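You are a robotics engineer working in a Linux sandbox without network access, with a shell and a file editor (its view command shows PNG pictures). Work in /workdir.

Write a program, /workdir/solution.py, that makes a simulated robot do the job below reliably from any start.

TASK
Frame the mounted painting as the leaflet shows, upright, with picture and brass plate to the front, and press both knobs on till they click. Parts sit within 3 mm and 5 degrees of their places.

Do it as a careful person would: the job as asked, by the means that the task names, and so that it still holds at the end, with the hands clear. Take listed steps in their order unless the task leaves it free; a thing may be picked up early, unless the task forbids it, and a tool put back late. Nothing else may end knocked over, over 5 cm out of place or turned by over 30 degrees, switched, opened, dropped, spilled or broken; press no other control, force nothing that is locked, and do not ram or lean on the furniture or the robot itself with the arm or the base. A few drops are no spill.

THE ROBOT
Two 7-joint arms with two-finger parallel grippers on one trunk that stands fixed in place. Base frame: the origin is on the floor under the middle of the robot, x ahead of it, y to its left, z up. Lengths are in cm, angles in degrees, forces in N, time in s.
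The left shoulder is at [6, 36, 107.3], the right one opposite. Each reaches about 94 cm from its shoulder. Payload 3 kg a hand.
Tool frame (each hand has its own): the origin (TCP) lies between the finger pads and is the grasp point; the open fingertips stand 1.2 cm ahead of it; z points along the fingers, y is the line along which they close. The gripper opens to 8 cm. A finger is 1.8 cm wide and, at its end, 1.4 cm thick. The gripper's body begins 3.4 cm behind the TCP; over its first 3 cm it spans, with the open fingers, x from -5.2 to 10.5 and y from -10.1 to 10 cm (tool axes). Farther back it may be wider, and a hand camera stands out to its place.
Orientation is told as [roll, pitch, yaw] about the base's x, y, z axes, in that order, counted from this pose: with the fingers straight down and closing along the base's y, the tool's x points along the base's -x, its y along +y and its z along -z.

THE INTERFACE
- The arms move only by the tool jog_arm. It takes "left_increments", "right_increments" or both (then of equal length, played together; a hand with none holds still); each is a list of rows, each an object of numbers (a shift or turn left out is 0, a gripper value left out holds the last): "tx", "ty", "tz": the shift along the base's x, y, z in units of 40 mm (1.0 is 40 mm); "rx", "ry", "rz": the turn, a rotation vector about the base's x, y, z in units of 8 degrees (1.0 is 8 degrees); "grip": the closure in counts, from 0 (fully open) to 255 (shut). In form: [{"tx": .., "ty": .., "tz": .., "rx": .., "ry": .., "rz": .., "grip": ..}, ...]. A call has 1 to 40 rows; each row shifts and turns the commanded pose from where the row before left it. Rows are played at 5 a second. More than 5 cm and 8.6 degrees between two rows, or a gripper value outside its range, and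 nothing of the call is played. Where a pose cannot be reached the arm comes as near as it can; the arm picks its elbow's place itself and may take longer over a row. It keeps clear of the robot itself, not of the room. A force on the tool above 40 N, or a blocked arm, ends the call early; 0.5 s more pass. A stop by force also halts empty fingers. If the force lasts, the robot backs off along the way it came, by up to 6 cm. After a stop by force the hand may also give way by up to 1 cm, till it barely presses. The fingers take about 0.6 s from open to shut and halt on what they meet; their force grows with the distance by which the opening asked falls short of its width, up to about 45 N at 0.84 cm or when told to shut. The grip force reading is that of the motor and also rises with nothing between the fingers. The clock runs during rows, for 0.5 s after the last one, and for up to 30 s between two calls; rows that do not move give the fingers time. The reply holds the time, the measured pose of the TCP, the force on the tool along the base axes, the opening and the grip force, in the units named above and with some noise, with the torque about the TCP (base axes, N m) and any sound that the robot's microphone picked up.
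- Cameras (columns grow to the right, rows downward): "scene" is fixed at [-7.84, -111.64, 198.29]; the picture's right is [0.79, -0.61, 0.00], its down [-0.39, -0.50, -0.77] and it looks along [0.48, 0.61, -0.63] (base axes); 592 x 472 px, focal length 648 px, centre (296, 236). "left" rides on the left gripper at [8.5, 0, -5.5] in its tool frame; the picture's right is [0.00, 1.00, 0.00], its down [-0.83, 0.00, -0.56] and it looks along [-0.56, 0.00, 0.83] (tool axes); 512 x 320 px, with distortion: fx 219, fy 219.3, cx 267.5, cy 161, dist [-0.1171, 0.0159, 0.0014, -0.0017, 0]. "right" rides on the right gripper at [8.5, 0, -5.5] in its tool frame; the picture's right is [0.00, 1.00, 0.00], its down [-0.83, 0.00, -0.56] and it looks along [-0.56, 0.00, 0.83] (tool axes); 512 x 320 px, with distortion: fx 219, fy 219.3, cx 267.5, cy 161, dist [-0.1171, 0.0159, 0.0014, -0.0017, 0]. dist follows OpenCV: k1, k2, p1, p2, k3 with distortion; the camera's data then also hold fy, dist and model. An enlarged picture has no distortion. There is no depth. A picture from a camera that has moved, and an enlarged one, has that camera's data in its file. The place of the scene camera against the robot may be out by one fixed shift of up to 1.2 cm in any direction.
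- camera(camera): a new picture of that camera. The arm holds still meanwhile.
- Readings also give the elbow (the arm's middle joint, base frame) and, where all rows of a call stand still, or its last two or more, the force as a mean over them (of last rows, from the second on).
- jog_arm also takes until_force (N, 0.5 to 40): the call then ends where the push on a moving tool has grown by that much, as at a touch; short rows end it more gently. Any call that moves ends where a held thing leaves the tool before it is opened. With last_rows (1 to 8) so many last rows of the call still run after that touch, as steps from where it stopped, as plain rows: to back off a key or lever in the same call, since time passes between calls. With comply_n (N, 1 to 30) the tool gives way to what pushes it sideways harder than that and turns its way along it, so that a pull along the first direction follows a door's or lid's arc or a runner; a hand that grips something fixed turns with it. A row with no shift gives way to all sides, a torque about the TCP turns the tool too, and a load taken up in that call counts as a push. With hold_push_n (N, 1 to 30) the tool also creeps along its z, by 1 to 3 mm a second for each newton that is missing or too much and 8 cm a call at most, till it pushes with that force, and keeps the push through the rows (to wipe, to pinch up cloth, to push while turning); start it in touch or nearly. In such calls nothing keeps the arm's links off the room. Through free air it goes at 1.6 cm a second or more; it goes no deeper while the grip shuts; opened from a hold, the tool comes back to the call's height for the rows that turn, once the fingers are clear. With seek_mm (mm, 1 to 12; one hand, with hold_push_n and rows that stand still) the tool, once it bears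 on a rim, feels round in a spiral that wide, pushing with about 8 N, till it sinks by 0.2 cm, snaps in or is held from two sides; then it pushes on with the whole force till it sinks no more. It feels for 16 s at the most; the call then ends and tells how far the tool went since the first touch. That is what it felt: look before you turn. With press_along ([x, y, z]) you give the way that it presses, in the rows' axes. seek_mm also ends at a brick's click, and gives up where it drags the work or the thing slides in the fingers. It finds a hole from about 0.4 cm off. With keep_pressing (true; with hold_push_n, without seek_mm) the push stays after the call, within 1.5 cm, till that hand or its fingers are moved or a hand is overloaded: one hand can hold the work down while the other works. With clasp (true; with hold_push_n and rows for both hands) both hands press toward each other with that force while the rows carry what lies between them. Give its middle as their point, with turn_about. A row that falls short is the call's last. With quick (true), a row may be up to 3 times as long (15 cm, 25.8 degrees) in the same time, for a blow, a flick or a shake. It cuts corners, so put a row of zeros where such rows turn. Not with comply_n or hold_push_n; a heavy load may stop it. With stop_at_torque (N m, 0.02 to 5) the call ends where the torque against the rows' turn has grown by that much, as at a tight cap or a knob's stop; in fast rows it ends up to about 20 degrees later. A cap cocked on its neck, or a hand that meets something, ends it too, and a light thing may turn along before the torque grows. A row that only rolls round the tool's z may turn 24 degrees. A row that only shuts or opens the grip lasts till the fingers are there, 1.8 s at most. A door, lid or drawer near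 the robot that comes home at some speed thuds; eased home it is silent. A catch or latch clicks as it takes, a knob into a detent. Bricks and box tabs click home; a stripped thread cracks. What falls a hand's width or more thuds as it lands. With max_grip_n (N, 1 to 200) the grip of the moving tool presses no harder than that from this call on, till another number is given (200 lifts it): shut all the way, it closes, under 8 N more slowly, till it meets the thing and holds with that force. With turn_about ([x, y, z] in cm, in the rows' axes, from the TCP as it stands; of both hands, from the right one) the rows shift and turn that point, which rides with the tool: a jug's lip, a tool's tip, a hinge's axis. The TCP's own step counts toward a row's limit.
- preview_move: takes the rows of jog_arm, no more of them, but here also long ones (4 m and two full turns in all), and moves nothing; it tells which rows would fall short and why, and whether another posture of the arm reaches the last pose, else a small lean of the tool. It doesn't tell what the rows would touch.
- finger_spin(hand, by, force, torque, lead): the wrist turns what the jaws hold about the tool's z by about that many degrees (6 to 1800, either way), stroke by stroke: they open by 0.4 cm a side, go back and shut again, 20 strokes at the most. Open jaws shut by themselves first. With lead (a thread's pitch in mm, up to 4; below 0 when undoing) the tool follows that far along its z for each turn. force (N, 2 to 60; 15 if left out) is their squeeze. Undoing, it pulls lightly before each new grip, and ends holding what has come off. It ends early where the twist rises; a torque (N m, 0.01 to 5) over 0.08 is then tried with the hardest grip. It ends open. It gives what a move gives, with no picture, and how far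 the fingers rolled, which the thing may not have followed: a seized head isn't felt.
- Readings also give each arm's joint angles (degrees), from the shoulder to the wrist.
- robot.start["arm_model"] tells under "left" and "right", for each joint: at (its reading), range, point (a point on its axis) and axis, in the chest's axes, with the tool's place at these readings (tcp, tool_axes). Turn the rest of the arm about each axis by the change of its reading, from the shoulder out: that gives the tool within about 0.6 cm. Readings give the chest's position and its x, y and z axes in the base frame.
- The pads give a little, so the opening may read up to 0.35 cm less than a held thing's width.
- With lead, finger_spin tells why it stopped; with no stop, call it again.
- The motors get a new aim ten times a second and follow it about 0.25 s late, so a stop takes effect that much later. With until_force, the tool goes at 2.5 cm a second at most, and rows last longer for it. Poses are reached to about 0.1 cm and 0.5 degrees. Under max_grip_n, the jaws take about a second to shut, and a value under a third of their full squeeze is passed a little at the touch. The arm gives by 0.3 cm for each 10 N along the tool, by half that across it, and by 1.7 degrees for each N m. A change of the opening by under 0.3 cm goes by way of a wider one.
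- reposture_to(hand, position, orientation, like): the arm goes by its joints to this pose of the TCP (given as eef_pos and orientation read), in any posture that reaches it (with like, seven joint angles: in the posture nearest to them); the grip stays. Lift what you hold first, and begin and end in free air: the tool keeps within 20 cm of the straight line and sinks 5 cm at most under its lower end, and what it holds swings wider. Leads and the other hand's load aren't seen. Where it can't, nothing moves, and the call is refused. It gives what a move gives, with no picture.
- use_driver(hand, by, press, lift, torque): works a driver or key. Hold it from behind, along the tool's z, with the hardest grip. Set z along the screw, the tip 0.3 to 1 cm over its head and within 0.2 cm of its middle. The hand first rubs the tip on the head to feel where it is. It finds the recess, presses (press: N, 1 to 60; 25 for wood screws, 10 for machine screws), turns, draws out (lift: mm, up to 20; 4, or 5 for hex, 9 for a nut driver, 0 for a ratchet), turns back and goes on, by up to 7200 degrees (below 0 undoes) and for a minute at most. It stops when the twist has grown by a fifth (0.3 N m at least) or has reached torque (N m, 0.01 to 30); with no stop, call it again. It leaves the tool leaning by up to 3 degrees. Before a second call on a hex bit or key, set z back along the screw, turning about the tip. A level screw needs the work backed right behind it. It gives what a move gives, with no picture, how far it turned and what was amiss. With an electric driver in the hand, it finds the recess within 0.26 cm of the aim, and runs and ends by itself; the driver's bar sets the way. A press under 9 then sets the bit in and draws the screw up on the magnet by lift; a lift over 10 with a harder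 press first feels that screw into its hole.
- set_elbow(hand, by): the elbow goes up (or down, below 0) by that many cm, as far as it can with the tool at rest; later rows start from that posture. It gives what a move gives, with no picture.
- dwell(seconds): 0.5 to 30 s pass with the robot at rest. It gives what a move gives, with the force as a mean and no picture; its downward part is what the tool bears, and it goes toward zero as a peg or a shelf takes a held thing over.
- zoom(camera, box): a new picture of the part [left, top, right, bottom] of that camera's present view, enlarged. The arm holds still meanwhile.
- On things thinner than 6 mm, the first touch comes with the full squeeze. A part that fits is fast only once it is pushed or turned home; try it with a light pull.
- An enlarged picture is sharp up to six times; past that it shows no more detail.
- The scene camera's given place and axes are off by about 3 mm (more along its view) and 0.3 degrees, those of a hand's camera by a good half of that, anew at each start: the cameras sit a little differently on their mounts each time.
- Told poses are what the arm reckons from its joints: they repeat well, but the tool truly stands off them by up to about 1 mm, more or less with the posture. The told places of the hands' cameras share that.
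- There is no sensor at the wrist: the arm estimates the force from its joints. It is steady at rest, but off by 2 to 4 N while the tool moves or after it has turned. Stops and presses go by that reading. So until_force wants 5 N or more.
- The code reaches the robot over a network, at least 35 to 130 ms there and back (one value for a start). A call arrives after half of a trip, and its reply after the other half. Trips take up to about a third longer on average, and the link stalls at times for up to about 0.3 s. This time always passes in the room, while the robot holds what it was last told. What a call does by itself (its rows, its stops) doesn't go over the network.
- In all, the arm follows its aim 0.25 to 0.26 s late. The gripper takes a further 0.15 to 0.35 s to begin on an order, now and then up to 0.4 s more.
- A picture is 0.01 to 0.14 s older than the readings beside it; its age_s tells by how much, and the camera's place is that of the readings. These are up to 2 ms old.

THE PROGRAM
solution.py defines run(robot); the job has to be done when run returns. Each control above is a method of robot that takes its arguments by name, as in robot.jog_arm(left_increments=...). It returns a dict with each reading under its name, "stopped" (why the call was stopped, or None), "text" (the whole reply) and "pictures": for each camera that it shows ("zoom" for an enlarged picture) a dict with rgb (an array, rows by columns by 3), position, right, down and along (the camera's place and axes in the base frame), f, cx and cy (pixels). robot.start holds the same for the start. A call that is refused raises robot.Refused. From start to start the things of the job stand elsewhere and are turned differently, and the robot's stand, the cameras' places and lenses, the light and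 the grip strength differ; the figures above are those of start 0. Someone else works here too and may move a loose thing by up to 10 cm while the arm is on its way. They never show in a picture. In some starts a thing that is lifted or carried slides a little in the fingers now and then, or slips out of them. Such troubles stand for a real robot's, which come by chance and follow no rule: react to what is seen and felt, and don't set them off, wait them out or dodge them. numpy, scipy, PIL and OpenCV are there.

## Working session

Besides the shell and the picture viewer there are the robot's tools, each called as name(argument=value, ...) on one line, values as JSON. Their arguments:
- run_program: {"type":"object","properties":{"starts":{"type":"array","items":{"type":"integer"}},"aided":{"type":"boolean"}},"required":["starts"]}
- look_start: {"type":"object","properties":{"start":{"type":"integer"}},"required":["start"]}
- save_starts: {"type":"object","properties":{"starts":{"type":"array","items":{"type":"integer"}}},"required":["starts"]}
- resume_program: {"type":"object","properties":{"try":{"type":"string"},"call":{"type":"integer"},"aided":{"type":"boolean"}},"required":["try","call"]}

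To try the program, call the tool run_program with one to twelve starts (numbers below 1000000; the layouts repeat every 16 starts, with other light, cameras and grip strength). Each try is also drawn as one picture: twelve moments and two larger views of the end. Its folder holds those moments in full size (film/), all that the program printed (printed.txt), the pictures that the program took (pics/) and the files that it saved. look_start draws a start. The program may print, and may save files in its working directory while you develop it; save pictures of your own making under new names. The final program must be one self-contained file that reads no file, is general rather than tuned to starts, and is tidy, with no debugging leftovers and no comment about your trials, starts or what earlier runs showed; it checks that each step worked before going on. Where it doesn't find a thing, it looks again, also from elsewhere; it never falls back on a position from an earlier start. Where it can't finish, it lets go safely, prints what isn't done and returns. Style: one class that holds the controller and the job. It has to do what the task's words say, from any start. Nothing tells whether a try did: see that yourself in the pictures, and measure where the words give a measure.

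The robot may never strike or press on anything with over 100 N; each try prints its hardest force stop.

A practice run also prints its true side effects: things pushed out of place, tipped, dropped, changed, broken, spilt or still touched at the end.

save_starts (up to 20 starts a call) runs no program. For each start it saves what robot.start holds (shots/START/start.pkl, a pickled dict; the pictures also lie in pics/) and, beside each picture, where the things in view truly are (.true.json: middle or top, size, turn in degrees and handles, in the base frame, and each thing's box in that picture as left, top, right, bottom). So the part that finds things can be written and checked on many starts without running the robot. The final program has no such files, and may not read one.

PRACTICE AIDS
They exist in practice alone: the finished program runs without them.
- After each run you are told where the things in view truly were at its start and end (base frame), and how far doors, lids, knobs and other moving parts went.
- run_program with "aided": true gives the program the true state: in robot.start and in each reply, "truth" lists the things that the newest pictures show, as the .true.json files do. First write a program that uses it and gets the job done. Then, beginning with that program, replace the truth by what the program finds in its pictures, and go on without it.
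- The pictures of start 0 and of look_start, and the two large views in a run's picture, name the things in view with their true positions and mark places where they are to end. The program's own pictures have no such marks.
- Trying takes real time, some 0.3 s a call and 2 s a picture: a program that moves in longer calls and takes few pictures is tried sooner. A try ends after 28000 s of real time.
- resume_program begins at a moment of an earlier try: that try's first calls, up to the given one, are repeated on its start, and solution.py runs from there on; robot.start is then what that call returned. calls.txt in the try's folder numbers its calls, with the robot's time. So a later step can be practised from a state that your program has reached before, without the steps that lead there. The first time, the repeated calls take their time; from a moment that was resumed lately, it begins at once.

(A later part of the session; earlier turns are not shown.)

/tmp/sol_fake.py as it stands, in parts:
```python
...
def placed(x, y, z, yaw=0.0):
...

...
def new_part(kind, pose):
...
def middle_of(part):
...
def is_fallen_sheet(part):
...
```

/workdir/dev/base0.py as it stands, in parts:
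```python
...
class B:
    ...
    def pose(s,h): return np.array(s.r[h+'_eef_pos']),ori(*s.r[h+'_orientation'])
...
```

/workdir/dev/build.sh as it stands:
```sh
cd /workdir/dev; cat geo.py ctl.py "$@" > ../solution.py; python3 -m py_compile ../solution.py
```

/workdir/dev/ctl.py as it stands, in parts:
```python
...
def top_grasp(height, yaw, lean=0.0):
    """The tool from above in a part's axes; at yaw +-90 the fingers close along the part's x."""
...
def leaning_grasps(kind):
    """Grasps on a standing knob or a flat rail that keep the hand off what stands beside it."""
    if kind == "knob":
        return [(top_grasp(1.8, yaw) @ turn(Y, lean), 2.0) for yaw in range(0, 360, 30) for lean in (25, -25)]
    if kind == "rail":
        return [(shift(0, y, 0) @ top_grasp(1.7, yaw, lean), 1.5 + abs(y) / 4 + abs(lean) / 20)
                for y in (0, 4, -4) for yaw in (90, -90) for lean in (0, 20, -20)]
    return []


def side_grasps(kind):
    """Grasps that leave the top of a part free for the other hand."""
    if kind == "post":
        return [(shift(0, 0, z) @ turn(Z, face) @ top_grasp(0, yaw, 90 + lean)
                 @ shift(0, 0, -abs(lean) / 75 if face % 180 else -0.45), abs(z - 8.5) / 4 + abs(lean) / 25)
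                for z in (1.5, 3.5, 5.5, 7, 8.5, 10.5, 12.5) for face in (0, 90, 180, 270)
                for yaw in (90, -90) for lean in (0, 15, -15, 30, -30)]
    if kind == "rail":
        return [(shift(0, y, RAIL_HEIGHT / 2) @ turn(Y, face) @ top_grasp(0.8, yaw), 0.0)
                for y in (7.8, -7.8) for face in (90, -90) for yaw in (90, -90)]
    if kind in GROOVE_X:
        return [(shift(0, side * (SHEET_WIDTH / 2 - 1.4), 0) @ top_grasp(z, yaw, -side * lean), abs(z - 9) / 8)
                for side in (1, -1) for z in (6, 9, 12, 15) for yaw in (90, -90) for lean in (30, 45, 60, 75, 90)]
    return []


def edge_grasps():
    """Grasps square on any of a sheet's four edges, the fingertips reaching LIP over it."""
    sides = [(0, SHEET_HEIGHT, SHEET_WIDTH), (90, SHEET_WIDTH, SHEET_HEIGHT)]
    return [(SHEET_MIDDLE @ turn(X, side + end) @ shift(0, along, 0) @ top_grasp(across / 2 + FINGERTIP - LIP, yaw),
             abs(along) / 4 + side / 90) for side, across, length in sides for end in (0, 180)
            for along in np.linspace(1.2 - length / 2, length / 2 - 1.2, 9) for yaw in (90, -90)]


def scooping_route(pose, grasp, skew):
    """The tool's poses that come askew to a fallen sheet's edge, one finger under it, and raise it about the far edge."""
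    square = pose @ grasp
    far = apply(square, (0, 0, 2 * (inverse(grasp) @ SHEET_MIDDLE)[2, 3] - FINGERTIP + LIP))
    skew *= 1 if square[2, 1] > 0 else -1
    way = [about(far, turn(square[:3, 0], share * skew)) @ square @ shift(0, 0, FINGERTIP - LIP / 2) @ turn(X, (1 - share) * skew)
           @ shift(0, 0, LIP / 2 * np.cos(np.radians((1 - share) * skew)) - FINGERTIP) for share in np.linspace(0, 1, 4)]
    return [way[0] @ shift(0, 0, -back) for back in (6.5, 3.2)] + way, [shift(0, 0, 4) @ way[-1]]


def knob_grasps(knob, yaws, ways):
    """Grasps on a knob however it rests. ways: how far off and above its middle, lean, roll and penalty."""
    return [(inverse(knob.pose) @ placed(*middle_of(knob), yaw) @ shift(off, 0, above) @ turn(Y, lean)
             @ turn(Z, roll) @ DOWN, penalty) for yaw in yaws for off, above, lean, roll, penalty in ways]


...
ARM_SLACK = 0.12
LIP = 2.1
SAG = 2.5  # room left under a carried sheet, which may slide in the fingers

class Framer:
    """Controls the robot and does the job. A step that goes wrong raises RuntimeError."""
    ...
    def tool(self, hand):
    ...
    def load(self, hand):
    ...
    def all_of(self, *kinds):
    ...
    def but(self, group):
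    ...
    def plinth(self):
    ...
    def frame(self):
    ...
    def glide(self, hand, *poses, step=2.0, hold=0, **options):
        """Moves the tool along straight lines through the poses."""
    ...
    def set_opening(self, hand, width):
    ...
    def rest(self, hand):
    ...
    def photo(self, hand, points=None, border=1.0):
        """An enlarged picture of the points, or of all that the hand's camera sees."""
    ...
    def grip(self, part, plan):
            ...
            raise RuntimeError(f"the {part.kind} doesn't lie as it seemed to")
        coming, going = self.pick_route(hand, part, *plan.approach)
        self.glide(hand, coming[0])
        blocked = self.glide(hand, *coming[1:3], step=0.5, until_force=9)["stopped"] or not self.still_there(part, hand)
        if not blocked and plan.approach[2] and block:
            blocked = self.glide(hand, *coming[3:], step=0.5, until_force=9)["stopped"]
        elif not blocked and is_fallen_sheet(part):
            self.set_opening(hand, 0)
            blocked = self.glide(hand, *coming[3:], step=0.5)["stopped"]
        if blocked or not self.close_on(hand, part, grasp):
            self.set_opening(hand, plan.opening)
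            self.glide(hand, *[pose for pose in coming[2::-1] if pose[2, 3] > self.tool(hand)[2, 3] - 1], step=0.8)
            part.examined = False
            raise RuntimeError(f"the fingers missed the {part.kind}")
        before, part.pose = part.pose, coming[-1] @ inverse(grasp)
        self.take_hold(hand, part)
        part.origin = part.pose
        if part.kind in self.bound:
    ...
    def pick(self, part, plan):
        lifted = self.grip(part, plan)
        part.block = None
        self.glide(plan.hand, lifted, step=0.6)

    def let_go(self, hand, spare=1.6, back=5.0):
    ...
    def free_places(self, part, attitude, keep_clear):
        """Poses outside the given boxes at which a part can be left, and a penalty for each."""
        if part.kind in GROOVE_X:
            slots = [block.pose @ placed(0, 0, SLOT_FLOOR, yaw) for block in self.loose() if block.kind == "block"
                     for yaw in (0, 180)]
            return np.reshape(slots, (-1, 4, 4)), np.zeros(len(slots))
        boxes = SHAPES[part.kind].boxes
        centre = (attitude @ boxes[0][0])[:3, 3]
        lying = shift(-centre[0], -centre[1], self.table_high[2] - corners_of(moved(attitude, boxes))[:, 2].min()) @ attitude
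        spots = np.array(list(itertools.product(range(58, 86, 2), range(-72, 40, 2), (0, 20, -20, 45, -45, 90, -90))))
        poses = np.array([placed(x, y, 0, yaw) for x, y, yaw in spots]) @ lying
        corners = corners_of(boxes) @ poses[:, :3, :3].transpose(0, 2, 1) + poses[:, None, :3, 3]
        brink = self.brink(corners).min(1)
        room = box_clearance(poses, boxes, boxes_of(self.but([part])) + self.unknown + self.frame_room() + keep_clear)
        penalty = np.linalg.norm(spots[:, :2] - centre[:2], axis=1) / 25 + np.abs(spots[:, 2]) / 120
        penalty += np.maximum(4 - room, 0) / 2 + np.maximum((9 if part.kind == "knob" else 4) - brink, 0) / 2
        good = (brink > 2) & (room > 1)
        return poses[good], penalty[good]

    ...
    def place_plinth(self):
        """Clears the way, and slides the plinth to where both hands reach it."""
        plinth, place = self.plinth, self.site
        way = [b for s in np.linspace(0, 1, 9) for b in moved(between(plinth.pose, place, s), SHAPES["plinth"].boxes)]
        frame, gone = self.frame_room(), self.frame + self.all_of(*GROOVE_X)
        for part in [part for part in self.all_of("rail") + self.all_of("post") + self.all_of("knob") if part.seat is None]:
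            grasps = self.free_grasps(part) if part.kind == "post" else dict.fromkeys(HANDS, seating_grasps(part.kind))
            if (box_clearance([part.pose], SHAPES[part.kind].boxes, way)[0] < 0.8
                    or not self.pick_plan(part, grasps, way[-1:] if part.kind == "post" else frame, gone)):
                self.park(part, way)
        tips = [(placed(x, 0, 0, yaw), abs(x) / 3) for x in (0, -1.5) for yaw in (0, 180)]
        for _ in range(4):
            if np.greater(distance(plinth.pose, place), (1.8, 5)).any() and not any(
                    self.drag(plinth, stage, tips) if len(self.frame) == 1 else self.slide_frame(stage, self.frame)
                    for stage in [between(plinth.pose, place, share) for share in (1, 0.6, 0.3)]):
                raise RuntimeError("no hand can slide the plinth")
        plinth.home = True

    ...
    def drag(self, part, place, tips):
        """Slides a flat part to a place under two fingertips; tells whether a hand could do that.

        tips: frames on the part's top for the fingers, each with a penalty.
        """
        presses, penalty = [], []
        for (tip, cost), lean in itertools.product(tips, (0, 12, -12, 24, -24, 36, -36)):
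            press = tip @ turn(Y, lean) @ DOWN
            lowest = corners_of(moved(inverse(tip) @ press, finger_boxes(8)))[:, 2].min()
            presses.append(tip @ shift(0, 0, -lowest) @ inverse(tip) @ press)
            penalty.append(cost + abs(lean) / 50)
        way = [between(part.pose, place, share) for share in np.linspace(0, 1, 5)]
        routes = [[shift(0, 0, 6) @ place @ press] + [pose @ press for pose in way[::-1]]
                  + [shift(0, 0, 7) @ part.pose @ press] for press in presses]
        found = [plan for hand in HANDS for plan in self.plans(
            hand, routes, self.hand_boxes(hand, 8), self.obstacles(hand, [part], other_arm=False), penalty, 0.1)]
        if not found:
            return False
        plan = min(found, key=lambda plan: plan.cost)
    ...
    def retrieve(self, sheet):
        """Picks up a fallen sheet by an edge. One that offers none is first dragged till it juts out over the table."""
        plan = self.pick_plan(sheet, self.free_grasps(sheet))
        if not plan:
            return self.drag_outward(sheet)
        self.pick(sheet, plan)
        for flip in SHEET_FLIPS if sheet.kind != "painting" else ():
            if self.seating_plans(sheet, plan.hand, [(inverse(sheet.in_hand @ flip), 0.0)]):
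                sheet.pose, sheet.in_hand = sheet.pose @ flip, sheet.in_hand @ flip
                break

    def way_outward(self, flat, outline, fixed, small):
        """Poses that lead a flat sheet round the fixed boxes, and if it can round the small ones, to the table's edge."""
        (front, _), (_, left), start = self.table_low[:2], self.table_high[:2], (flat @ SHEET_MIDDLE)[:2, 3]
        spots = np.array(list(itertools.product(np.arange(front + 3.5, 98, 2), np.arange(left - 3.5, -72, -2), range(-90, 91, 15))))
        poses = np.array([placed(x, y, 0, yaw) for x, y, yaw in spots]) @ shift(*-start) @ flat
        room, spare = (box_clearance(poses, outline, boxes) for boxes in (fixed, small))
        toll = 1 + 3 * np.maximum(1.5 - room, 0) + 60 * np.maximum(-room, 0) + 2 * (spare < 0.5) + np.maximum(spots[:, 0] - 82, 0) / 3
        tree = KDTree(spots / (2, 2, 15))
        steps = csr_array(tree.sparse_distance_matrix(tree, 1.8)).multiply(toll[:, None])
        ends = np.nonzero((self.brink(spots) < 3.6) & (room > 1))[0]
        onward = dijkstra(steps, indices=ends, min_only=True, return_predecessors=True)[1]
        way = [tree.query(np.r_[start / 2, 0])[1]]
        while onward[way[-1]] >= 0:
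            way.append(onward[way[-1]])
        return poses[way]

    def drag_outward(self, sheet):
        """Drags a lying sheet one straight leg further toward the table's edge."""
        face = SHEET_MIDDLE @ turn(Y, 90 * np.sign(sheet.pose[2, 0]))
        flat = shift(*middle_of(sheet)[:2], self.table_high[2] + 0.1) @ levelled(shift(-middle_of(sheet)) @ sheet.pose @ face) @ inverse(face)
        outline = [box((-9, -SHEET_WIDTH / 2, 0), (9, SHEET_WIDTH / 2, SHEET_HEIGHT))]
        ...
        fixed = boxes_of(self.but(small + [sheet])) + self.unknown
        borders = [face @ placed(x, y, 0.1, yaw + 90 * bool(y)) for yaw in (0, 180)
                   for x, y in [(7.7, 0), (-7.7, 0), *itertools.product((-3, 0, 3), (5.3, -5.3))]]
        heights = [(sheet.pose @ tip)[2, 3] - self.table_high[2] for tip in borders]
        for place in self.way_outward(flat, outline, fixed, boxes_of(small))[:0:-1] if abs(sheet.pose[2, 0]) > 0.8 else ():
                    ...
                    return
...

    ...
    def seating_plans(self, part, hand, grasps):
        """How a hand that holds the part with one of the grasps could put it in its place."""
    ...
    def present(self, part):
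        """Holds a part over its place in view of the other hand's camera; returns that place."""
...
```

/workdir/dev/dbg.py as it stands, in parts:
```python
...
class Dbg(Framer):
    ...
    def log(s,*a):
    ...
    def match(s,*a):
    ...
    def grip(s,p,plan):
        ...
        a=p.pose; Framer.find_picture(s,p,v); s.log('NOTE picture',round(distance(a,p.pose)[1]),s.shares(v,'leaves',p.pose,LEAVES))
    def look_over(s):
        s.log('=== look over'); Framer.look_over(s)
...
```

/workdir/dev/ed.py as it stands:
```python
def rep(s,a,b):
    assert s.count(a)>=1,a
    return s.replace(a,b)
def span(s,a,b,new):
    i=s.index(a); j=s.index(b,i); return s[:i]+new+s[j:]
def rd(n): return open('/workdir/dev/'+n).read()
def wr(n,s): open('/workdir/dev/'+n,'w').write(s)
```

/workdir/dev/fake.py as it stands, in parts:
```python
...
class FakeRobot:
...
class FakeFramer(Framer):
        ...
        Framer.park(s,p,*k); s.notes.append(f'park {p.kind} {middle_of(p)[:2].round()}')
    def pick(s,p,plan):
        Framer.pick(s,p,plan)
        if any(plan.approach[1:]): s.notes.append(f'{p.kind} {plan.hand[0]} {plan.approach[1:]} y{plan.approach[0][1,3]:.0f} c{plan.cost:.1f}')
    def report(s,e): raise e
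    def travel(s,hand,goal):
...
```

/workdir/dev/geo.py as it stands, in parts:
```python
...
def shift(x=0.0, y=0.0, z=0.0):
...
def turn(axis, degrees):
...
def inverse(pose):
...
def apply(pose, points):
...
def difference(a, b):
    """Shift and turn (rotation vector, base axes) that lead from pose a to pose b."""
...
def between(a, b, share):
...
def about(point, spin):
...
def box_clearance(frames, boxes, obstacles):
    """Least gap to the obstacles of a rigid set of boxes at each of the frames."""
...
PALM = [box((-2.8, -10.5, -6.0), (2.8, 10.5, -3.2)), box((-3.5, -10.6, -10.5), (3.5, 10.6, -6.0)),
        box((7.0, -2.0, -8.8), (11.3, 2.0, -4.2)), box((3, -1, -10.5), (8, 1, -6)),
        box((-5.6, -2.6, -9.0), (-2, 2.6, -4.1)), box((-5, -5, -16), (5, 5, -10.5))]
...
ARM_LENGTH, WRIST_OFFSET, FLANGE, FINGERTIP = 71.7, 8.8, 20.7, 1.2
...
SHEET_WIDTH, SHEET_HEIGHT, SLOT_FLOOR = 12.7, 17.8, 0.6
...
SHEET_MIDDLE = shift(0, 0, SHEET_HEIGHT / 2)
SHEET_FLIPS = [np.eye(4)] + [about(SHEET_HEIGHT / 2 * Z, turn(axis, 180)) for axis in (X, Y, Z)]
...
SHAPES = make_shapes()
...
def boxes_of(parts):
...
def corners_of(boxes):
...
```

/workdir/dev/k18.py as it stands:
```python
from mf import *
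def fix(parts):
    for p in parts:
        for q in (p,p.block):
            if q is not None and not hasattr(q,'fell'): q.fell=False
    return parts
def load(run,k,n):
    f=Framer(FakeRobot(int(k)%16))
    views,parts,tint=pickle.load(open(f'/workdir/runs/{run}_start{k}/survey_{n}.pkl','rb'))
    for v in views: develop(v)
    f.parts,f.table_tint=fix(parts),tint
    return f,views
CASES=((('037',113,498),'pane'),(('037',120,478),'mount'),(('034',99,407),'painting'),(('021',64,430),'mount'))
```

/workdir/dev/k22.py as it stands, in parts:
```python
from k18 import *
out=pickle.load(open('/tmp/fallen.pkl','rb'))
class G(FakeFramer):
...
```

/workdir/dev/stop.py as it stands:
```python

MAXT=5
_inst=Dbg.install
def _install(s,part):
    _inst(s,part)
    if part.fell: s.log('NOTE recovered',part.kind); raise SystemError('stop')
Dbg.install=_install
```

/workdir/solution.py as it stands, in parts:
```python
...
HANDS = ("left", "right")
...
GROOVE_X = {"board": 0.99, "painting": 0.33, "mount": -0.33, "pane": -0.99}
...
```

```bash
cd /workdir/dev; export OMP_NUM_THREADS=1 OPENBLAS_NUM_THREADS=1
python3 - <<'EOF'
from ed import *
s=rd('ctl.py')
s=span(s,"        return [(shift(0, side * (SHEET_WIDTH / 2 - 1.4), 0)","    return []\n\n\ndef edge_grasps",'''        grasps = [(shift(0, side * (SHEET_WIDTH / 2 - BITE), 0) @ top_grasp(z, yaw, -side * lean), abs(z - 9) / 8)
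                  for side in (1, -1) for z in (2, 6, 9, 12, 15.8) for yaw in (90, -90) for lean in range(45, 136, 15)]
        room = box_clearance([grasp for grasp, _ in grasps], PALM, SHAPES[kind].boxes)
        return list(itertools.compress(grasps, room > 0.5))
''')
s=span(s,"def edge_grasps():","def knob_grasps",'''def edge_grasps():
    """Grasps square on any of a sheet's four edges."""
    sides = [(0, SHEET_HEIGHT, SHEET_WIDTH), (90, SHEET_WIDTH, SHEET_HEIGHT)]
    return [(SHEET_MIDDLE @ turn(X, side + end) @ shift(0, along, 0) @ top_grasp(across / 2 - BITE, yaw),
             abs(along) / 4 + side / 90) for side, across, length in sides for end in (0, 180)
            for along in np.linspace(1.2 - length / 2, length / 2 - 1.2, 9) for yaw in (90, -90)]


def scooping_route(pose, grasp, skew):
    """The tool's poses that put a finger under a fallen sheet's edge, raise it about the far edge and bite deeper."""
    square, way = pose @ grasp, []
    far = apply(square, (0, 0, 2 * (inverse(grasp) @ SHEET_MIDDLE)[2, 3] + BITE))
    skew *= 1 if square[2, 1] > 0 else -1
    lip = 1.05 * np.cos(np.radians(skew))
    for share in np.linspace(0, 1, 4):
        raised, askew = about(far, turn(square[:3, 0], share * skew)) @ square, (1 - share) * skew
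        way.append(raised @ shift(0, 0, lip / np.cos(np.radians(askew)) - BITE) @ turn(X, askew) @ shift(0, 0, lip - FINGERTIP))
    return [way[0] @ shift(0, 0, -back) for back in (6.5, 3.2)] + way + [raised], [shift(0, 0, 4) @ raised]


''')
s=rep(s,"LIP = 2.1\n","BITE = 1.4  # how far from a sheet's edge it is taken\n")
s=rep(s,'''            blocked = self.glide(hand, *coming[3:], step=0.5)["stopped"]
''','''            self.glide(hand, *coming[3:-1], step=0.5)
            self.set_opening(hand, 0.8)
            blocked = self.glide(hand, coming[-1], step=0.5)["stopped"]
''')
s=span(s,"        for flip in SHEET_FLIPS if sheet.kind","    def way_outward",'''        if sheet.kind != "painting":
            grasps = [inverse(sheet.in_hand @ flip) for flip in SHEET_FLIPS]
            grasp = min(grasps, key=lambda grasp: (not self.seating_plans(sheet, plan.hand, [(grasp, 0.0)]), grasp[2, 3]))
            sheet.pose, sheet.in_hand = self.tool(plan.hand) @ inverse(grasp), inverse(grasp)

''')
s=rep(s,'''        lifted = self.grip(part, plan)
        part.block = None
        self.glide(plan.hand, lifted, step=0.6)
''','''        """Takes a part and lifts it. If a leaning sheet's block doesn't stay behind, it is set down and lifted anew."""
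        lifted, block = self.grip(part, plan), part.block
        part.block, low = None, self.tool(plan.hand)
        self.glide(plan.hand, lifted, step=0.6)
        if block and plan.approach[2] and self.match(block, [self.photo(plan.hand, corners_of(boxes_of([block])), 3.0)]) < 0.3:
            self.glide(plan.hand, shift(0, 0, 0.6) @ low, step=0.5, until_force=6)
            self.glide(plan.hand, *[between(low, lifted, k / 6) @ turn(X, (-1) ** k) for k in range(1, 6)], lifted, step=0.4)
''')
s=rep(s,'''        penalty += np.maximum(4 - room, 0) / 2 +''','''        penalty += np.maximum(spots[:, 0] - 76, 0) / 3
        penalty += np.maximum(4 - room, 0) / 2 +''')
wr('ctl.py',s)
s=rd('dbg.py')
s=rep(s,"    def look_over(s):","""    def pick(s,p,plan):
        b=p.block; a=b and b.pose; Framer.pick(s,p,plan)
        if b and plan.approach[2]: s.log('NOTE hooked',plan.approach[2],'block',s.qs[-1],np.r_[difference(a,b.pose)])
    def look_over(s):""")
wr('dbg.py',s)
EOF
grep -n "LIP" ctl.py geo.py; python3 k22.py 0 1 2 3; python3 mkres.py 034 99 380 stop.py;  sed -n 377,382p ../runs/034_start99/calls.txt
```

```text
ctl.py:716:        flip = max(SHEET_FLIPS, key=lambda flip: max(self.shares(views, "leaves", painting.pose @ flip, LEAVES), default=0.03))
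ctl.py:1199:            grasps = [inverse(sheet.in_hand @ flip) for flip in SHEET_FLIPS]
geo.py:314:SHEET_FLIPS = [np.eye(4)] + [about(SHEET_HEIGHT / 2 * Z, turn(axis, 180)) for axis in (X, Y, Z)]
  hold left pane at [ 0.    4.95 10.83] z [ 0. -1.  0.] tool [76.02  9.38 86.21] [ 0.49  0.03 -0.87] q [ 23.  42.  -3.  97. -35.  17. -46.] cpu 0.8
   hand over
  hold right pane at [-0.  -0.  15.1] z [-0.  0. -1.] tool [ 76.52 -12.97 107.93] [-0.15  0.88 -0.44] q [ 3. 40.  1. 71. 63. 85. 60.] cpu 1.7
('037', 113, 498) OK right [-0.  -0.  15.1] 1 ['pane l (0, 50) y5 c5.2'] 0
  hold left mount at [-0.   -5.15  1.4 ] z [-0. -0.  1.] tool [83.83 12.24 91.83] [ 0.46 -0.23 -0.86] q [  8.  47.  11.  84.  -4.  20. -71.] cpu 2.1
   hand over
  hold right mount at [ 0.   -0.   15.55] z [ 0. -0. -1.] tool [ 68.9  -13.05 102.85] [ 0.26  0.91 -0.32] q [  6.  19.   3. 114.  91.  59.  44.] cpu 3.4
('037', 120, 478) OK right [ 0.   -0.   15.55] 2 ['mount l (0, 62) y-5 c7.0'] 0
   drag [77.54 -5.74 76.38] -> [ 79.  -22.5  75.1] yaw 141 0.1
  hold right rail at [-0.  -0.   1.5] z [ 0. -0. -1.] tool [ 59.96 -30.05  76.5 ] [ 0. -0. -1.] q [  4.  32.   2. 127.  -3.  22. -78.] cpu 6.0
   drag [ 79.  -22.5  75.1] -> [ 67.  -28.5  75.1] yaw 96 0.3
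   drag [ 67.  -28.5  75.1] -> [ 57.  -28.5  75.1] yaw 96 0.1
  hold right painting at [-0.   -5.15  1.4 ] z [0. 0. 1.] tool [ 51.85 -28.8   88.7 ] [ 0.06 -0.56 -0.83] q [ 15.   9.   3. 137. -46.  51.  47.] cpu 8.8
   hand over
  hold left painting at [ 0.  -0.  15.1] z [-0. -0. -1.] tool [ 67.58  14.47 106.57] [ 0.04 -0.99 -0.15] q [   2.   22.    1.  108.   86.   81. -132.] cpu 9.9
('034', 99, 407) OK left [ 0.  -0.  15.1] 6 ['park rail [ 60. -70.]', 'painting r (0, 56) y-5 c6.6'] 0
  hold left mount at [ 0.    2.58 16.4 ] z [-0.  0. -1.] tool [65.34 -3.95 93.4 ] [ 0.05 -0.   -1.  ] q [ 27.  36.   8.  87.  -8.  54. -56.] cpu 10.3
('021', 64, 430) OK left [ 0.   -2.58 16.4 ] 0 [] 0
377 606.3 s reposture_to
378 607.7 s reposture_to
379 609.1 s reposture_to
380 610.3 s jog_arm
381 611.8 s reposture_to
382 613.2 s reposture_to
```

resume_program(try="034_start99", call=380)

```text
start 99: the program ran to its end; ended at 929 s after 209 calls; force stops 0; side effects: none; picture: runs/042_start99/film.png
truly, at the start (base frame, cm): frame plinth middle [81.8, -17.7, 76.2], turned -105.0 degrees; grooved post middle [70.9, 2.6, 76.6], turned -87.0 degrees; grooved post middle [76.2, -32.9, 76.6], turned -91.0 degrees; clear pane middle [65.6, -41.2, 84.5], turned -128.0 degrees; window mount middle [75.7, 13.2, 84.5], turned -84.0 degrees; mounted painting middle [84.7, -45.2, 84.5], turned -120.0 degrees; backing board middle [88.5, 6.1, 84.5], turned -76.0 degrees; top rail middle [63.8, -17.1, 75.7], turned -94.0 degrees; brass knob middle [70.5, -14.0, 76.1], turned -78.0 degrees; brass knob middle [72.0, -24.3, 76.1], turned -93.0 degrees; slotted block middle [65.7, -41.2, 76.3], turned -128.0 degrees; slotted block middle [75.6, 13.2, 76.3],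 turned -84.0 degrees; slotted block middle [88.4, 6.1, 76.3], turned -76.0 degrees; slotted block middle [84.6, -45.1, 76.3], turned -120.0 degrees
truly, at the end (base frame, cm): frame plinth middle [65.4, -6.4, 76.2], turned -94.0 degrees; grooved post middle [66.0, 0.5, 86.6], turned -94.0 degrees; grooved post middle [64.9, -13.3, 86.6], turned 86.0 degrees; clear pane middle [68.8, -48.9, 84.5], turned -158.0 degrees; window mount middle [69.6, 14.8, 84.5], turned -103.0 degrees; mounted painting middle [65.8, -6.5, 86.3], turned -94.0 degrees; backing board middle [66.4, -6.6, 86.3], turned -94.0 degrees; top rail middle [74.0, -70.0, 75.7], turned -4.0 degrees; brass knob middle [78.0, -58.1, 76.1], turned -78.0 degrees; brass knob middle [72.0, -62.1, 76.1], turned -93.0 degrees; slotted block middle [69.7, 14.9, 76.3], turned -103.0 degrees; slotted block middle [87.7, 5.9, 76.3], turned -76.0 degrees; framing leaflet middle [104.8, -16.7, 88.3], turned -86.0 degrees
[415 672s] NOTE picture 0 [0.2610526382923126, 0.2673684358596802]
[415 672s] NOTE retrieve painting [77.47 -5.62 76.27] [-0.14  0.01 -0.99]
[430 696s] NOTE dragged painting [77.47 -5.62 76.27] -> [79.78 -7.84 75.08] miss (0.4639924348145193, 1.2917645592824176)
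[430 696s] NOTE retrieve painting [79.78 -7.84 75.08] [-0. -0. -1.]
[440 713s] NOTE dragged painting [79.78 -7.84 75.08] -> [ 80.17 -22.2   75.06] miss (0.30180794927426174, 0.3509225338532264)
[440 713s] NOTE retrieve painting [ 80.17 -22.2   75.06] [-0. -0. -1.]
[450 727s] NOTE dragged painting [ 80.17 -22.2   75.06] -> [ 76.23 -26.31  75.05] miss (0.30158409481727627, 0.19957418982425087)
[450 727s] NOTE retrieve painting [ 76.23 -26.31  75.05] [-0. -0. -1.]
[482 778s] NOTE dragged painting [ 76.23 -26.31  75.05] -> [ 58.32 -26.25  75.12] miss (0.41964378684588083, 0.26216549484528834)
[482 778s] TROUBLE no hand can bring the painting to its place ['_install', 'install', 'install', 'present', 'fetch']
[506 814s] NOTE retrieve painting [ 58.27 -26.49  75.21] [ 0.    0.01 -1.  ]
[565 901s] NOTE picture 0 [0.2757894694805145]
[589 929s] NOTE recovered painting
 undone ['mount', 'pane', 'rail', 'knob', 'knob'] []
```

```bash
cd /workdir/dev; export OMP_NUM_THREADS=1 OPENBLAS_NUM_THREADS=1
grep -v "   fit\|settled\|STATE" ../runs/042_start99/log.txt | cut -c1-170 | sed -n '/506 814/,/=== XX/p' | head -24
python3 - <<'EOF'
from ed import *
s=rd('ctl.py')
s=rep(s,"""        for _ in range(4):
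            if is_fallen_sheet(part):""","""        for _ in range(8 if part.fell else 4):
            if is_fallen_sheet(part):""")
wr('ctl.py',s)
from mf import *
d=pickle.load(open('/workdir/runs/021_start64/state_402.pkl','rb')); f=Framer(FakeRobot(0))
print(set(vars(f))-set(d), set(d)-set(vars(f)), set(vars(new_part('knob',np.eye(4))))-set(vars(d['parts'][0])), d.get('facing'), d.get('bound'))
EOF
sed -n 400,404p ../runs/021_start64/calls.txt
```

```text
[506 814s] SURVEY 15 [('leaflet', [102.8, -16.9, 88.2]), ('plinth', [65.5, -6.5, 76.1]), ('block', [87.9, 5.9, 76.3]), ('block', [84.6, -45.2, 76.3]), ('pane', [68.9, -49
[506 814s] === install painting
[506 814s] NOTE retrieve painting [ 58.27 -26.49  75.21] [ 0.    0.01 -1.  ]
[506 814s]   grip painting right (0, 20) [0.   2.57 1.4 ] 4.3
[512 826s]    m0512_084_painting_refind 1.0 [ 0.27 -0.16 -0.06 -0.09  0.44 -0.67] up -0.0
[514 830s]     jog right {'until_force': 9} [50.86, -23.14, 75.21] F [0.9, 1.3, -0.2] w 3.0 []
[515 830s]    m0515_085_painting_still 1.0 72 [ 0.1  -0.41 -0.12 -0.07 -0.33  0.69]
[520 837s] hold right painting at [-0.    2.61  1.42] z [0. 0. 1.] w 0.17 tool [ 52.47 -23.3   80.7 ] q [  22.   23.    3.  149. -146.   64.  -95.]
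[536 863s]    m0536_086_painting_best 0.95 [ 0.33  0.01  0.38 -0.   -0.45 -0.01] 
[543 872s]    m0543_087_painting_best 0.08 [0. 0. 0. 0. 0. 0.] 
[545 875s]     jog left {'until_force': 9} [70.91, 5.0, 103.31] F [-1.6, -2.0, 1.0] w 2.67 []
[546 876s] hold left painting at [ 0.    0.05 14.98] z [-0. -0. -1.] w 0.17 tool [ 70.94   5.02 103.32] q [  6.  27.   9. 106. 102.  60.  43.]
[564 901s]    m0564_088_painting_best 1.07 [-0.1   0.   -0.   -0.   -0.02  0.  ] 
[565 901s] NOTE picture 0 [0.2757894694805145]
[567 906s]     jog left {'until_force': 8} [65.76, -6.29, 110.95] F [0.3, 0.8, -0.1] w 0.17 []
[570 906s]    m0570_090_painting_best 1.06 [ 0.15  0.01  0.06 -0.01 -0.   -0.  ] 
[579 917s]     jog left {'until_force': 6} [65.82, -5.56, 110.39] F [0.4, 0.8, 1.1] w 0.17 []
[580 920s]     jog left {'until_force': 8} [65.77, -6.21, 109.57] F [2.2, -0.6, -0.5] w 0.17 []
[583 920s]    m0583_092_painting_best 1.08 [ 0.18 -0.   -0.21 -0.    0.19 -0.  ] 
[583 920s] TAP painting left [0. 0.] in depth 0.67 foot [-0.06  0.08] [ 0.09  0.03 -0.03]
[584 926s]     jog left {'until_force': 9} [65.89, -6.27, 96.56] F [-2.8, 0.0, -1.7] w 0.17 []
[589 929s]    m0589_097_painting_best 1.08 [ 0.02 -0.    0.11 -0.01  0.1  -0.01] 
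[589 929s] seat painting [1.08 0.11]
[589 929s] NOTE recovered painting
{'facing', 'reading', 'site', 'robot'} {'qs', 'nm', 'n', 'quiet', 'ntr'} {'fell'} None {}
400 606.4 s reposture_to
401 608.4 s reposture_to
402 609.5 s jog_arm
403 611.1 s reposture_to
404 613.5 s reposture_to
```

```bash
cd /workdir/dev; python3 - <<'EOF'
from ed import *
s=rd('mkres.py')
s=rep(s,"s.ntr=0\n","s.ntr=0\n    if not hasattr(s,'facing'): s.facing={{k:X for k in GROOVE_X}}; s.site=s.plinth.pose\n")
wr('mkres.py',s)
EOF
python3 mkres.py 021 64 402 stop.py
```

```text
(no output)
```

resume_program(try="021_start64", call=402)

```text
start 64: the program ran to its end; ended at 768 s after 103 calls; force stops 0; side effects: none; picture: runs/043_start64/film.png
truly, at the start (base frame, cm): frame plinth middle [83.1, -18.1, 76.2], turned -72.0 degrees; grooved post middle [82.2, -0.5, 76.6], turned -97.0 degrees; grooved post middle [75.9, -32.7, 76.6], turned -90.0 degrees; clear pane middle [68.7, -47.7, 84.5], turned -103.0 degrees; window mount middle [74.9, 18.5, 84.5], turned -85.0 degrees; mounted painting middle [84.6, -40.3, 84.5], turned -90.0 degrees; backing board middle [89.9, 10.3, 84.5], turned -100.0 degrees; top rail middle [61.5, -14.6, 75.7], turned -101.0 degrees; brass knob middle [68.2, -11.0, 76.1], turned -82.0 degrees; brass knob middle [72.3, -21.7, 76.1], turned -74.0 degrees; slotted block middle [68.9, -47.7, 76.3], turned -103.0 degrees; slotted block middle [84.4, -40.3, 76.3], turned -90.0 degrees; slotted block middle [74.7, 18.5, 76.3], turned -85.0 degrees
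truly, at the end (base frame, cm): frame plinth middle [64.0, -5.9, 76.2], turned -90.0 degrees; grooved post middle [64.0, 1.0, 86.6], turned -91.0 degrees; grooved post middle [63.9, -12.9, 86.6], turned 90.0 degrees; clear pane middle [68.7, -47.7, 84.5], turned -103.0 degrees; window mount middle [63.6, -5.9, 86.3], turned -90.0 degrees; mounted painting middle [64.3, -6.0, 86.3], turned -90.0 degrees; backing board middle [64.9, -6.0, 86.3], turned -90.0 degrees; top rail middle [60.1, -36.0, 75.7], turned -81.0 degrees; brass knob middle [62.1, 14.1, 76.1], turned -81.0 degrees; brass knob middle [64.0, -60.0, 76.1], turned -74.0 degrees; slotted block middle [74.8, 18.5, 76.3], turned -85.0 degrees; slotted block middle [85.9, 10.1, 76.3], turned -85.0 degrees
[436 676s] NOTE retrieve mount [66.2  -1.56 86.1 ] [ 1.   -0.06  0.05]
[505 768s] NOTE recovered mount
 undone ['pane', 'rail', 'knob', 'knob'] []
```

```bash
cd /workdir/dev; export OMP_NUM_THREADS=1 OPENBLAS_NUM_THREADS=1
cat > k23.py <<'EOF'
from k18 import *
out0=open('/tmp/fallen.pkl','rb').read()
class G(FakeFramer):
    def drag(s,p,place,tips):
        r=Framer.drag(s,p,place,tips)
        if r: s.notes.append(f'drag {middle_of(p)[:2].round()}')
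        return r
    def hand_over(s,p,g): s.notes.append('HO'); Framer.hand_over(s,p,g)
    def find_picture(s,p,v):
        if not hasattr(s,'fl') and p.holder: s.fl=1; p.pose,p.in_hand=p.pose@s.flip,p.in_hand@s.flip; s.notes.append('flip')
    def report(s,e): raise e
for seed in range(int(sys.argv[1]),int(sys.argv[2])):
    R=np.random.default_rng(seed); c,kind=CASES[(0,1,2,2,3)[seed%5]]
    f=G(FakeRobot(int(c[1])%16)); f.k=0; f.notes=[]; f.carries=[]; f.risk={}; f.verbose=False; f.flip=SHEET_FLIPS[R.integers(4)]
    f.parts=pickle.loads(out0)[c]; p=f.all_of(kind)[0]; f.table_low[:2]=(53.5,-76.5); f.table_high[1]=43; f.site=f.plinth.pose
    while True:
        p.pose=placed(R.uniform(60,92),R.uniform(-55,28),75.1,R.uniform(0,360))@turn(Y,R.choice([90,-90]))@inverse(SHEET_MIDDLE)
        if box_clearance([p.pose],SHAPES[kind].boxes,boxes_of(f.but([p])))[0]>0: break
    a=middle_of(p)[:2].round()
    for h in HANDS: f.rest(h)
    t=time.process_time()
    try: f.present(p); print(seed,kind,a,'OK',round(time.process_time()-t),'; '.join(f.notes),flush=True)
    except RuntimeError as e: print(seed,kind,a,'FAIL',e,[x.name for x in traceback.extract_tb(e.__traceback__)][1:],round(time.process_time()-t),'; '.join(f.notes),flush=True)
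EOF
python3 -c "import fake"; (timeout 200 python3 k23.py 0 14 > /tmp/g0.txt 2>&1 & timeout 200 python3 k23.py 14 28 > /tmp/g1.txt 2>&1; wait); cat /tmp/g0.txt /tmp/g1.txt | cut -c1-260
```

```text
0 pane [ 76. -20.] OK 7 park knob [ 74. -38.]; drag [ 63. -30.]; drag [ 57. -31.]; pane r (0, 20) y0 c2.2
1 mount [ 77. -28.] OK 9 drag [ 69. -30.]; park knob [ 82. -32.]; drag [ 57. -39.]; mount r (0, 20) y0 c1.8
2 painting [80. 25.] OK 7 drag [81. 34.]; drag [81. 40.]; painting l (0, 56) y-5 c6.3; HO; flip; HO; HO
3 painting [ 82. -31.] OK 9 park rail [ 58. -58.]; drag [ 57. -31.]; painting r (0, 35) y5 c6.0; HO; flip; HO; HO
4 mount [ 79. -24.] OK 5 park rail [ 60. -64.]; drag [ 59. -29.]; mount r (0, 35) y-5 c5.0
5 pane [ 86. -12.] FAIL no hand can get at the pane ['present', 'fetch', 'retrieve', 'drag_outward'] 1 
6 mount [ 72. -29.] OK 9 park knob [ 62. -46.]; drag [ 57. -34.]; mount r (0, 35) y5 c5.4; HO
7 painting [ 86. -16.] OK 9 drag [ 77. -26.]; park rail [ 58. -58.]; drag [ 57. -28.]; painting r (0, 62) y5 c8.1; HO; flip; HO; HO
8 painting [ 74. -34.] OK 7 park rail [ 58. -58.]; drag [ 57. -34.]; painting r (0, 20) y-0 c2.5; HO; flip; HO
9 mount [92. 27.] OK 2 drag [81. 40.]; mount l (0, 35) y0 c3.0
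10 pane [ 90. -43.] OK 7 park rail [ 60. -60.]; park knob [ 68. -54.]; drag [ 61. -37.]; pane r (0, 62) y-5 c9.7; HO
11 mount [79. 19.] OK 3 drag [81. 39.]; mount l (0, 35) y5 c3.6; HO
12 painting [61. 23.] OK 4 painting l (0, 20) y5 c3.5; flip; HO
13 painting [62. 24.] OK 6 painting l (0, 50) y-5 c5.0; HO; flip; HO; HO
14 mount [81. -9.] OK 9 drag [ 77. -20.]; drag [ 75. -27.]; park rail [ 60. -64.]; drag [ 57. -28.]; mount r (0, 62) y-5 c8.1; HO
15 pane [87. -9.] FAIL no hand can get at the pane ['present', 'fetch', 'retrieve', 'drag_outward'] 2 
16 mount [ 78. -21.] OK 11 park knob [ 60. -58.]; drag [ 63. -36.]; drag [ 57. -36.]
17 painting [ 86. -22.] OK 11 park rail [ 58. -58.]; drag [ 67. -30.]; drag [ 57. -30.]; painting r (0, 20) y5 c7.3; HO; HO; flip; HO
18 painting [ 83. -32.] OK 8 park rail [ 58. -58.]; drag [ 57. -32.]; painting r (0, 35) y4 c4.2; HO; flip; HO; HO
19 mount [ 74. -21.] OK 7 drag [ 73. -27.]; park rail [ 60. -64.]; drag [ 67. -28.]; drag [ 57. -28.]; mount r (0, 43) y-5 c4.8
20 pane [ 82. -18.] OK 7 park knob [ 72. -44.]; drag [ 71. -29.]; drag [ 57. -28.]; pane r (0, 35) y-5 c4.6
21 mount [80. 26.] OK 3 drag [81. 39.]; mount l (0, 43) y-5 c4.8; HO
22 painting [ 80. -14.] FAIL no hand can get at the painting ['present', 'fetch', 'retrieve', 'drag_outward'] 2 drag [ 73. -26.]
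23 painting [ 83. -16.] OK 7 drag [ 69. -32.]; park rail [ 80. -34.]; drag [ 57. -32.]; painting r (0, 62) y5 c8.1; HO; HO; flip
24 mount [ 83. -24.] OK 7 park rail [ 60. -64.]; drag [ 67. -28.]; drag [ 57. -28.]; mount r (0, 62) y5 c8.1; HO
25 pane [82. -9.] FAIL no hand can get at the pane ['present', 'fetch', 'retrieve', 'drag_outward'] 3 drag [ 81. -11.]
26 mount [83. 22.] OK 3 drag [81. 39.]; mount l (0, 35) y5 c5.2; HO
27 painting [ 81. -29.] OK 6 park rail [ 58. -58.]; drag [ 57. -29.]; painting r (0, 20) y-5 c7.4; HO; flip
```

```bash
cd /workdir/dev; export OMP_NUM_THREADS=1 OPENBLAS_NUM_THREADS=1
sed -e "s/if r: s.notes.append(f'drag {middle_of(p)\[:2\].round()}')/print('   try',(place@SHEET_MIDDLE)[:2,3],len(tips),r)/" -e "s/^    def report(s,e): raise e/    def way_outward(s,f,o,fx,sm):\n        w=Framer.way_outward(s,f,o,fx,sm); print(' way',[((p@SHEET_MIDDLE)[:2,3].round().tolist(),round(yaw_of(p@turn(Y,90))),round(float(box_clearance([p],o,fx)[0]),1)) for p in w[::2]]); return w/" k23.py > k24.py; for i in 5 22 25; do python3 k24.py $i $((i+1)) | cut -c1-400; done
```

```text
 way [([85.0, -12.0], 103, 0.9), ([81.0, -12.0], 103, 1.8), ([77.0, -17.0], 73, 2.4), ([75.0, -21.0], 73, 1.6), ([75.0, -25.0], 73, 2.8), ([71.0, -29.0], 88, 2.3), ([67.0, -29.0], 88, 2.4), ([63.0, -29.0], 88, 2.6), ([59.0, -29.0], 88, 2.8)]
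   try [ 81.  -12.5] 16 False
   try [ 83.  -12.5] 16 False
5 pane [ 86. -12.] FAIL no hand can get at the pane ['present', 'fetch', 'retrieve', 'drag_outward'] 1 
 way [([79.0, -15.0], -99, 3.4), ([77.0, -18.0], -99, 2.1), ([75.0, -23.0], -114, 1.6), ([73.0, -27.0], -114, 1.4), ([69.0, -28.0], -99, 1.8), ([65.0, -28.0], -99, 2.1), ([61.0, -28.0], -99, 2.8), ([57.0, -28.0], -99, 3.4)]
   try [ 73.  -26.5] 16 True
 way [([73.0, -26.0], -114, 1.4), ([69.0, -28.0], -99, 1.8), ([65.0, -28.0], -99, 2.1), ([61.0, -28.0], -99, 2.8), ([57.0, -28.0], -99, 3.4)]
22 painting [ 80. -14.] FAIL no hand can get at the painting ['present', 'fetch', 'retrieve', 'drag_outward'] 2 
 way [([81.0, -8.0], 2, 3.1), ([81.0, -12.0], 32, 2.0), ([79.0, -16.0], 47, 1.5), ([75.0, -20.0], 62, 1.7), ([73.0, -24.0], 62, 1.8), ([71.0, -28.0], 62, 1.9), ([67.0, -28.0], 77, 1.6), ([63.0, -28.0], 77, 2.0), ([59.0, -28.0], 77, 2.9)]
   try [ 79.  -16.5] 16 False
   try [ 81.  -14.5] 16 False
   try [ 81.  -12.5] 16 False
   try [ 81.  -10.5] 16 True
 way [([81.0, -10.0], 17, 2.2), ([81.0, -15.0], 32, 2.2), ([77.0, -18.0], 62, 2.5), ([75.0, -22.0], 62, 2.6), ([73.0, -26.0], 62, 2.7), ([69.0, -29.0], 77, 1.4), ([65.0, -29.0], 77, 1.7), ([61.0, -29.0], 77, 2.4), ([57.0, -29.0], 77, 3.3)]
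   try [ 79.  -16.5] 16 False
   try [ 81.  -14.5] 16 False
   try [ 81.  -12.5] 16 False
25 pane [82. -9.] FAIL no hand can get at the pane ['present', 'fetch', 'retrieve', 'drag_outward'] 3 
```

```bash
cd /workdir/dev; export OMP_NUM_THREADS=1 OPENBLAS_NUM_THREADS=1
python3 - <<'EOF'
from ed import *
s=rd('ctl.py')
s=rep(s,'''        borders = [face @ placed(x, y, 0.1, yaw + 90 * bool(y)) for yaw in (0, 180)
                   for x, y in [(7.7, 0), (-7.7, 0), *itertools.product((-3, 0, 3), (5.3, -5.3))]]
''','''        spots = ((7.7, 0, 0), (4, 0, 0), (0, 5.3, 90), (3, 5.3, 90), (-3, 5.3, 90), (4.4, 2, 45), (4.4, -2, -45))
        borders = [face @ turn(Z, end) @ placed(x, y, 0.1, yaw + back) for x, y, yaw in spots for end in (0, 180) for back in (0, 180)]
''')
s=rep(s,"itertools.product(tips, (0, 12, -12, 24, -24, 36, -36))","itertools.product(tips, (0, 12, -12, 24, -24, 36, -36, 48, -48))")
s=rep(s,"penalty.append(cost + abs(lean) / 50)","penalty.append(cost + abs(lean) / 50 + 5 * (abs(lean) > 40))")
wr('ctl.py',s)
EOF
sed -i "s/^    def hand_over/    def park(s,p,*a):\n        print('park',p.kind); FakeFramer.park(s,p,*a)\n    def hand_over/" k24.py
for i in 5 15 22 25; do python3 k24.py $i $((i+1)) | cut -c1-300 | grep -v "False"; done
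```

```text
 way [([85.0, -12.0], 103, 0.9), ([81.0, -12.0], 103, 1.8), ([77.0, -17.0], 73, 2.4), ([75.0, -21.0], 73, 1.6), ([75.0, -25.0], 73, 2.8), ([71.0, -29.0], 88, 2.3), ([67.0, -29.0], 88, 2.4), ([63.0, -29.0], 88, 2.6), ([59.0, -29.0], 88, 2.8)]
5 pane [ 86. -12.] FAIL no hand can get at the pane ['present', 'fetch', 'retrieve', 'drag_outward'] 1 
 way [([87.0, -8.0], -21, 3.3), ([83.0, -13.0], -6, 2.4), ([81.0, -16.0], 24, 1.5), ([77.0, -21.0], 54, 3.1), ([73.0, -25.0], 54, 2.3), ([69.0, -29.0], 54, 1.4), ([65.0, -31.0], 54, 2.6), ([61.0, -31.0], 54, 2.9), ([57.0, -31.0], 54, 3.9)]
15 pane [87. -9.] FAIL no hand can get at the pane ['present', 'fetch', 'retrieve', 'drag_outward'] 2 
 way [([79.0, -15.0], -99, 3.4), ([77.0, -18.0], -99, 2.1), ([75.0, -23.0], -114, 1.6), ([73.0, -27.0], -114, 1.4), ([69.0, -28.0], -99, 1.8), ([65.0, -28.0], -99, 2.1), ([61.0, -28.0], -99, 2.8), ([57.0, -28.0], -99, 3.4)]
   try [ 73.  -26.5] 28 True
 way [([73.0, -26.0], -114, 1.4), ([69.0, -28.0], -99, 1.8), ([65.0, -28.0], -99, 2.1), ([61.0, -28.0], -99, 2.8), ([57.0, -28.0], -99, 3.4)]
22 painting [ 80. -14.] FAIL no hand can get at the painting ['present', 'fetch', 'retrieve', 'drag_outward'] 2 
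 way [([81.0, -8.0], 2, 3.1), ([81.0, -12.0], 32, 2.0), ([79.0, -16.0], 47, 1.5), ([75.0, -20.0], 62, 1.7), ([73.0, -24.0], 62, 1.8), ([71.0, -28.0], 62, 1.9), ([67.0, -28.0], 77, 1.6), ([63.0, -28.0], 77, 2.0), ([59.0, -28.0], 77, 2.9)]
   try [ 81.  -10.5] 28 True
 way [([81.0, -10.0], 17, 2.2), ([81.0, -15.0], 32, 2.2), ([77.0, -18.0], 62, 2.5), ([75.0, -22.0], 62, 2.6), ([73.0, -26.0], 62, 2.7), ([69.0, -29.0], 77, 1.4), ([65.0, -29.0], 77, 1.7), ([61.0, -29.0], 77, 2.4), ([57.0, -29.0], 77, 3.3)]
25 pane [82. -9.] FAIL no hand can get at the pane ['present', 'fetch', 'retrieve', 'drag_outward'] 3 
```

```bash
cd /workdir/dev; export OMP_NUM_THREADS=1 OPENBLAS_NUM_THREADS=1
cat >> k24.py <<'EOF'
    if 1:
        tb=sys.exc_info()
EOF
python3 - <<'EOF'
s=open('k24.py').read()
s=s.replace("    except RuntimeError as e: print(","    except RuntimeError as e:\n        tb=e.__traceback__\n        while tb.tb_next: tb=tb.tb_next\n        L=tb.tb_frame.f_locals; print(L['room'],L['flat'],L['place'],len(L['tips']),[q.kind for q in L['small']])\n        import sol_fake\n        for nm,ign in (('noframe',f.frame[1:]),('nothing',f.but([p]))):\n            keep=f.parts; f.parts=f.but(ign); pose=p.pose; print(nm,Framer.drag(f,p,L['place'],L['tips'])); f.parts=keep; p.pose=pose\n        print(")
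open('k24.py','w').write(s)
EOF
for i in 5 22; do python3 k24.py $i $((i+1)) | cut -c1-200 | grep -v "way"; done
```

```text
   try [ 81.  -12.5] 28 False
   try [ 83.  -12.5] 28 False
[1.01 1.04 1.06 1.09 1.11 1.14 1.16 1.19 1.21 1.24 1.26 1.28 1.31 1.33 1.36 1.38] [[-0.   -0.97  0.22 83.87]
 [ 0.   -0.22 -0.97 -3.55]
 [ 1.    0.    0.   75.1 ]
 [ 0.    0.    0.    1.  ]] [[-0.   -0.97  0.22 81.01]
 [ 0.   -0.22 -0.97 -3.82]
 [ 1.    0.    0.   75.1 ]
 [ 0.    0.    0.    1.  ]] 28 ['rail', 'knob', 'knob']
noframe True
nothing True
5 pane [ 86. -12.] FAIL no hand can get at the pane ['present', 'fetch', 'retrieve', 'drag_outward'] 1 
   try [ 73.  -26.5] 28 True
[ 1.41  1.23  1.03  0.83  0.62  0.39  0.17 -0.07  0.02  0.24  0.47  0.7   0.93  1.16  1.4   1.64] [[  0.    -0.91   0.41  69.35]
 [  0.     0.41   0.91 -34.62]
 [ -1.     0.     0.    75.1 ]
 [  0.     0.     0.     1.  ]] [[  0.    -0.99   0.16  69.57]
 [  0.     0.16   0.99 -37.29]
 [ -1.     0.     0.    75.1 ]
 [  0.     0.     0.     1.  ]] 28 ['rail', 'knob', 'knob']
noframe True
nothing True
22 painting [ 80. -14.] FAIL no hand can get at the painting ['present', 'fetch', 'retrieve', 'drag_outward'] 3 
```

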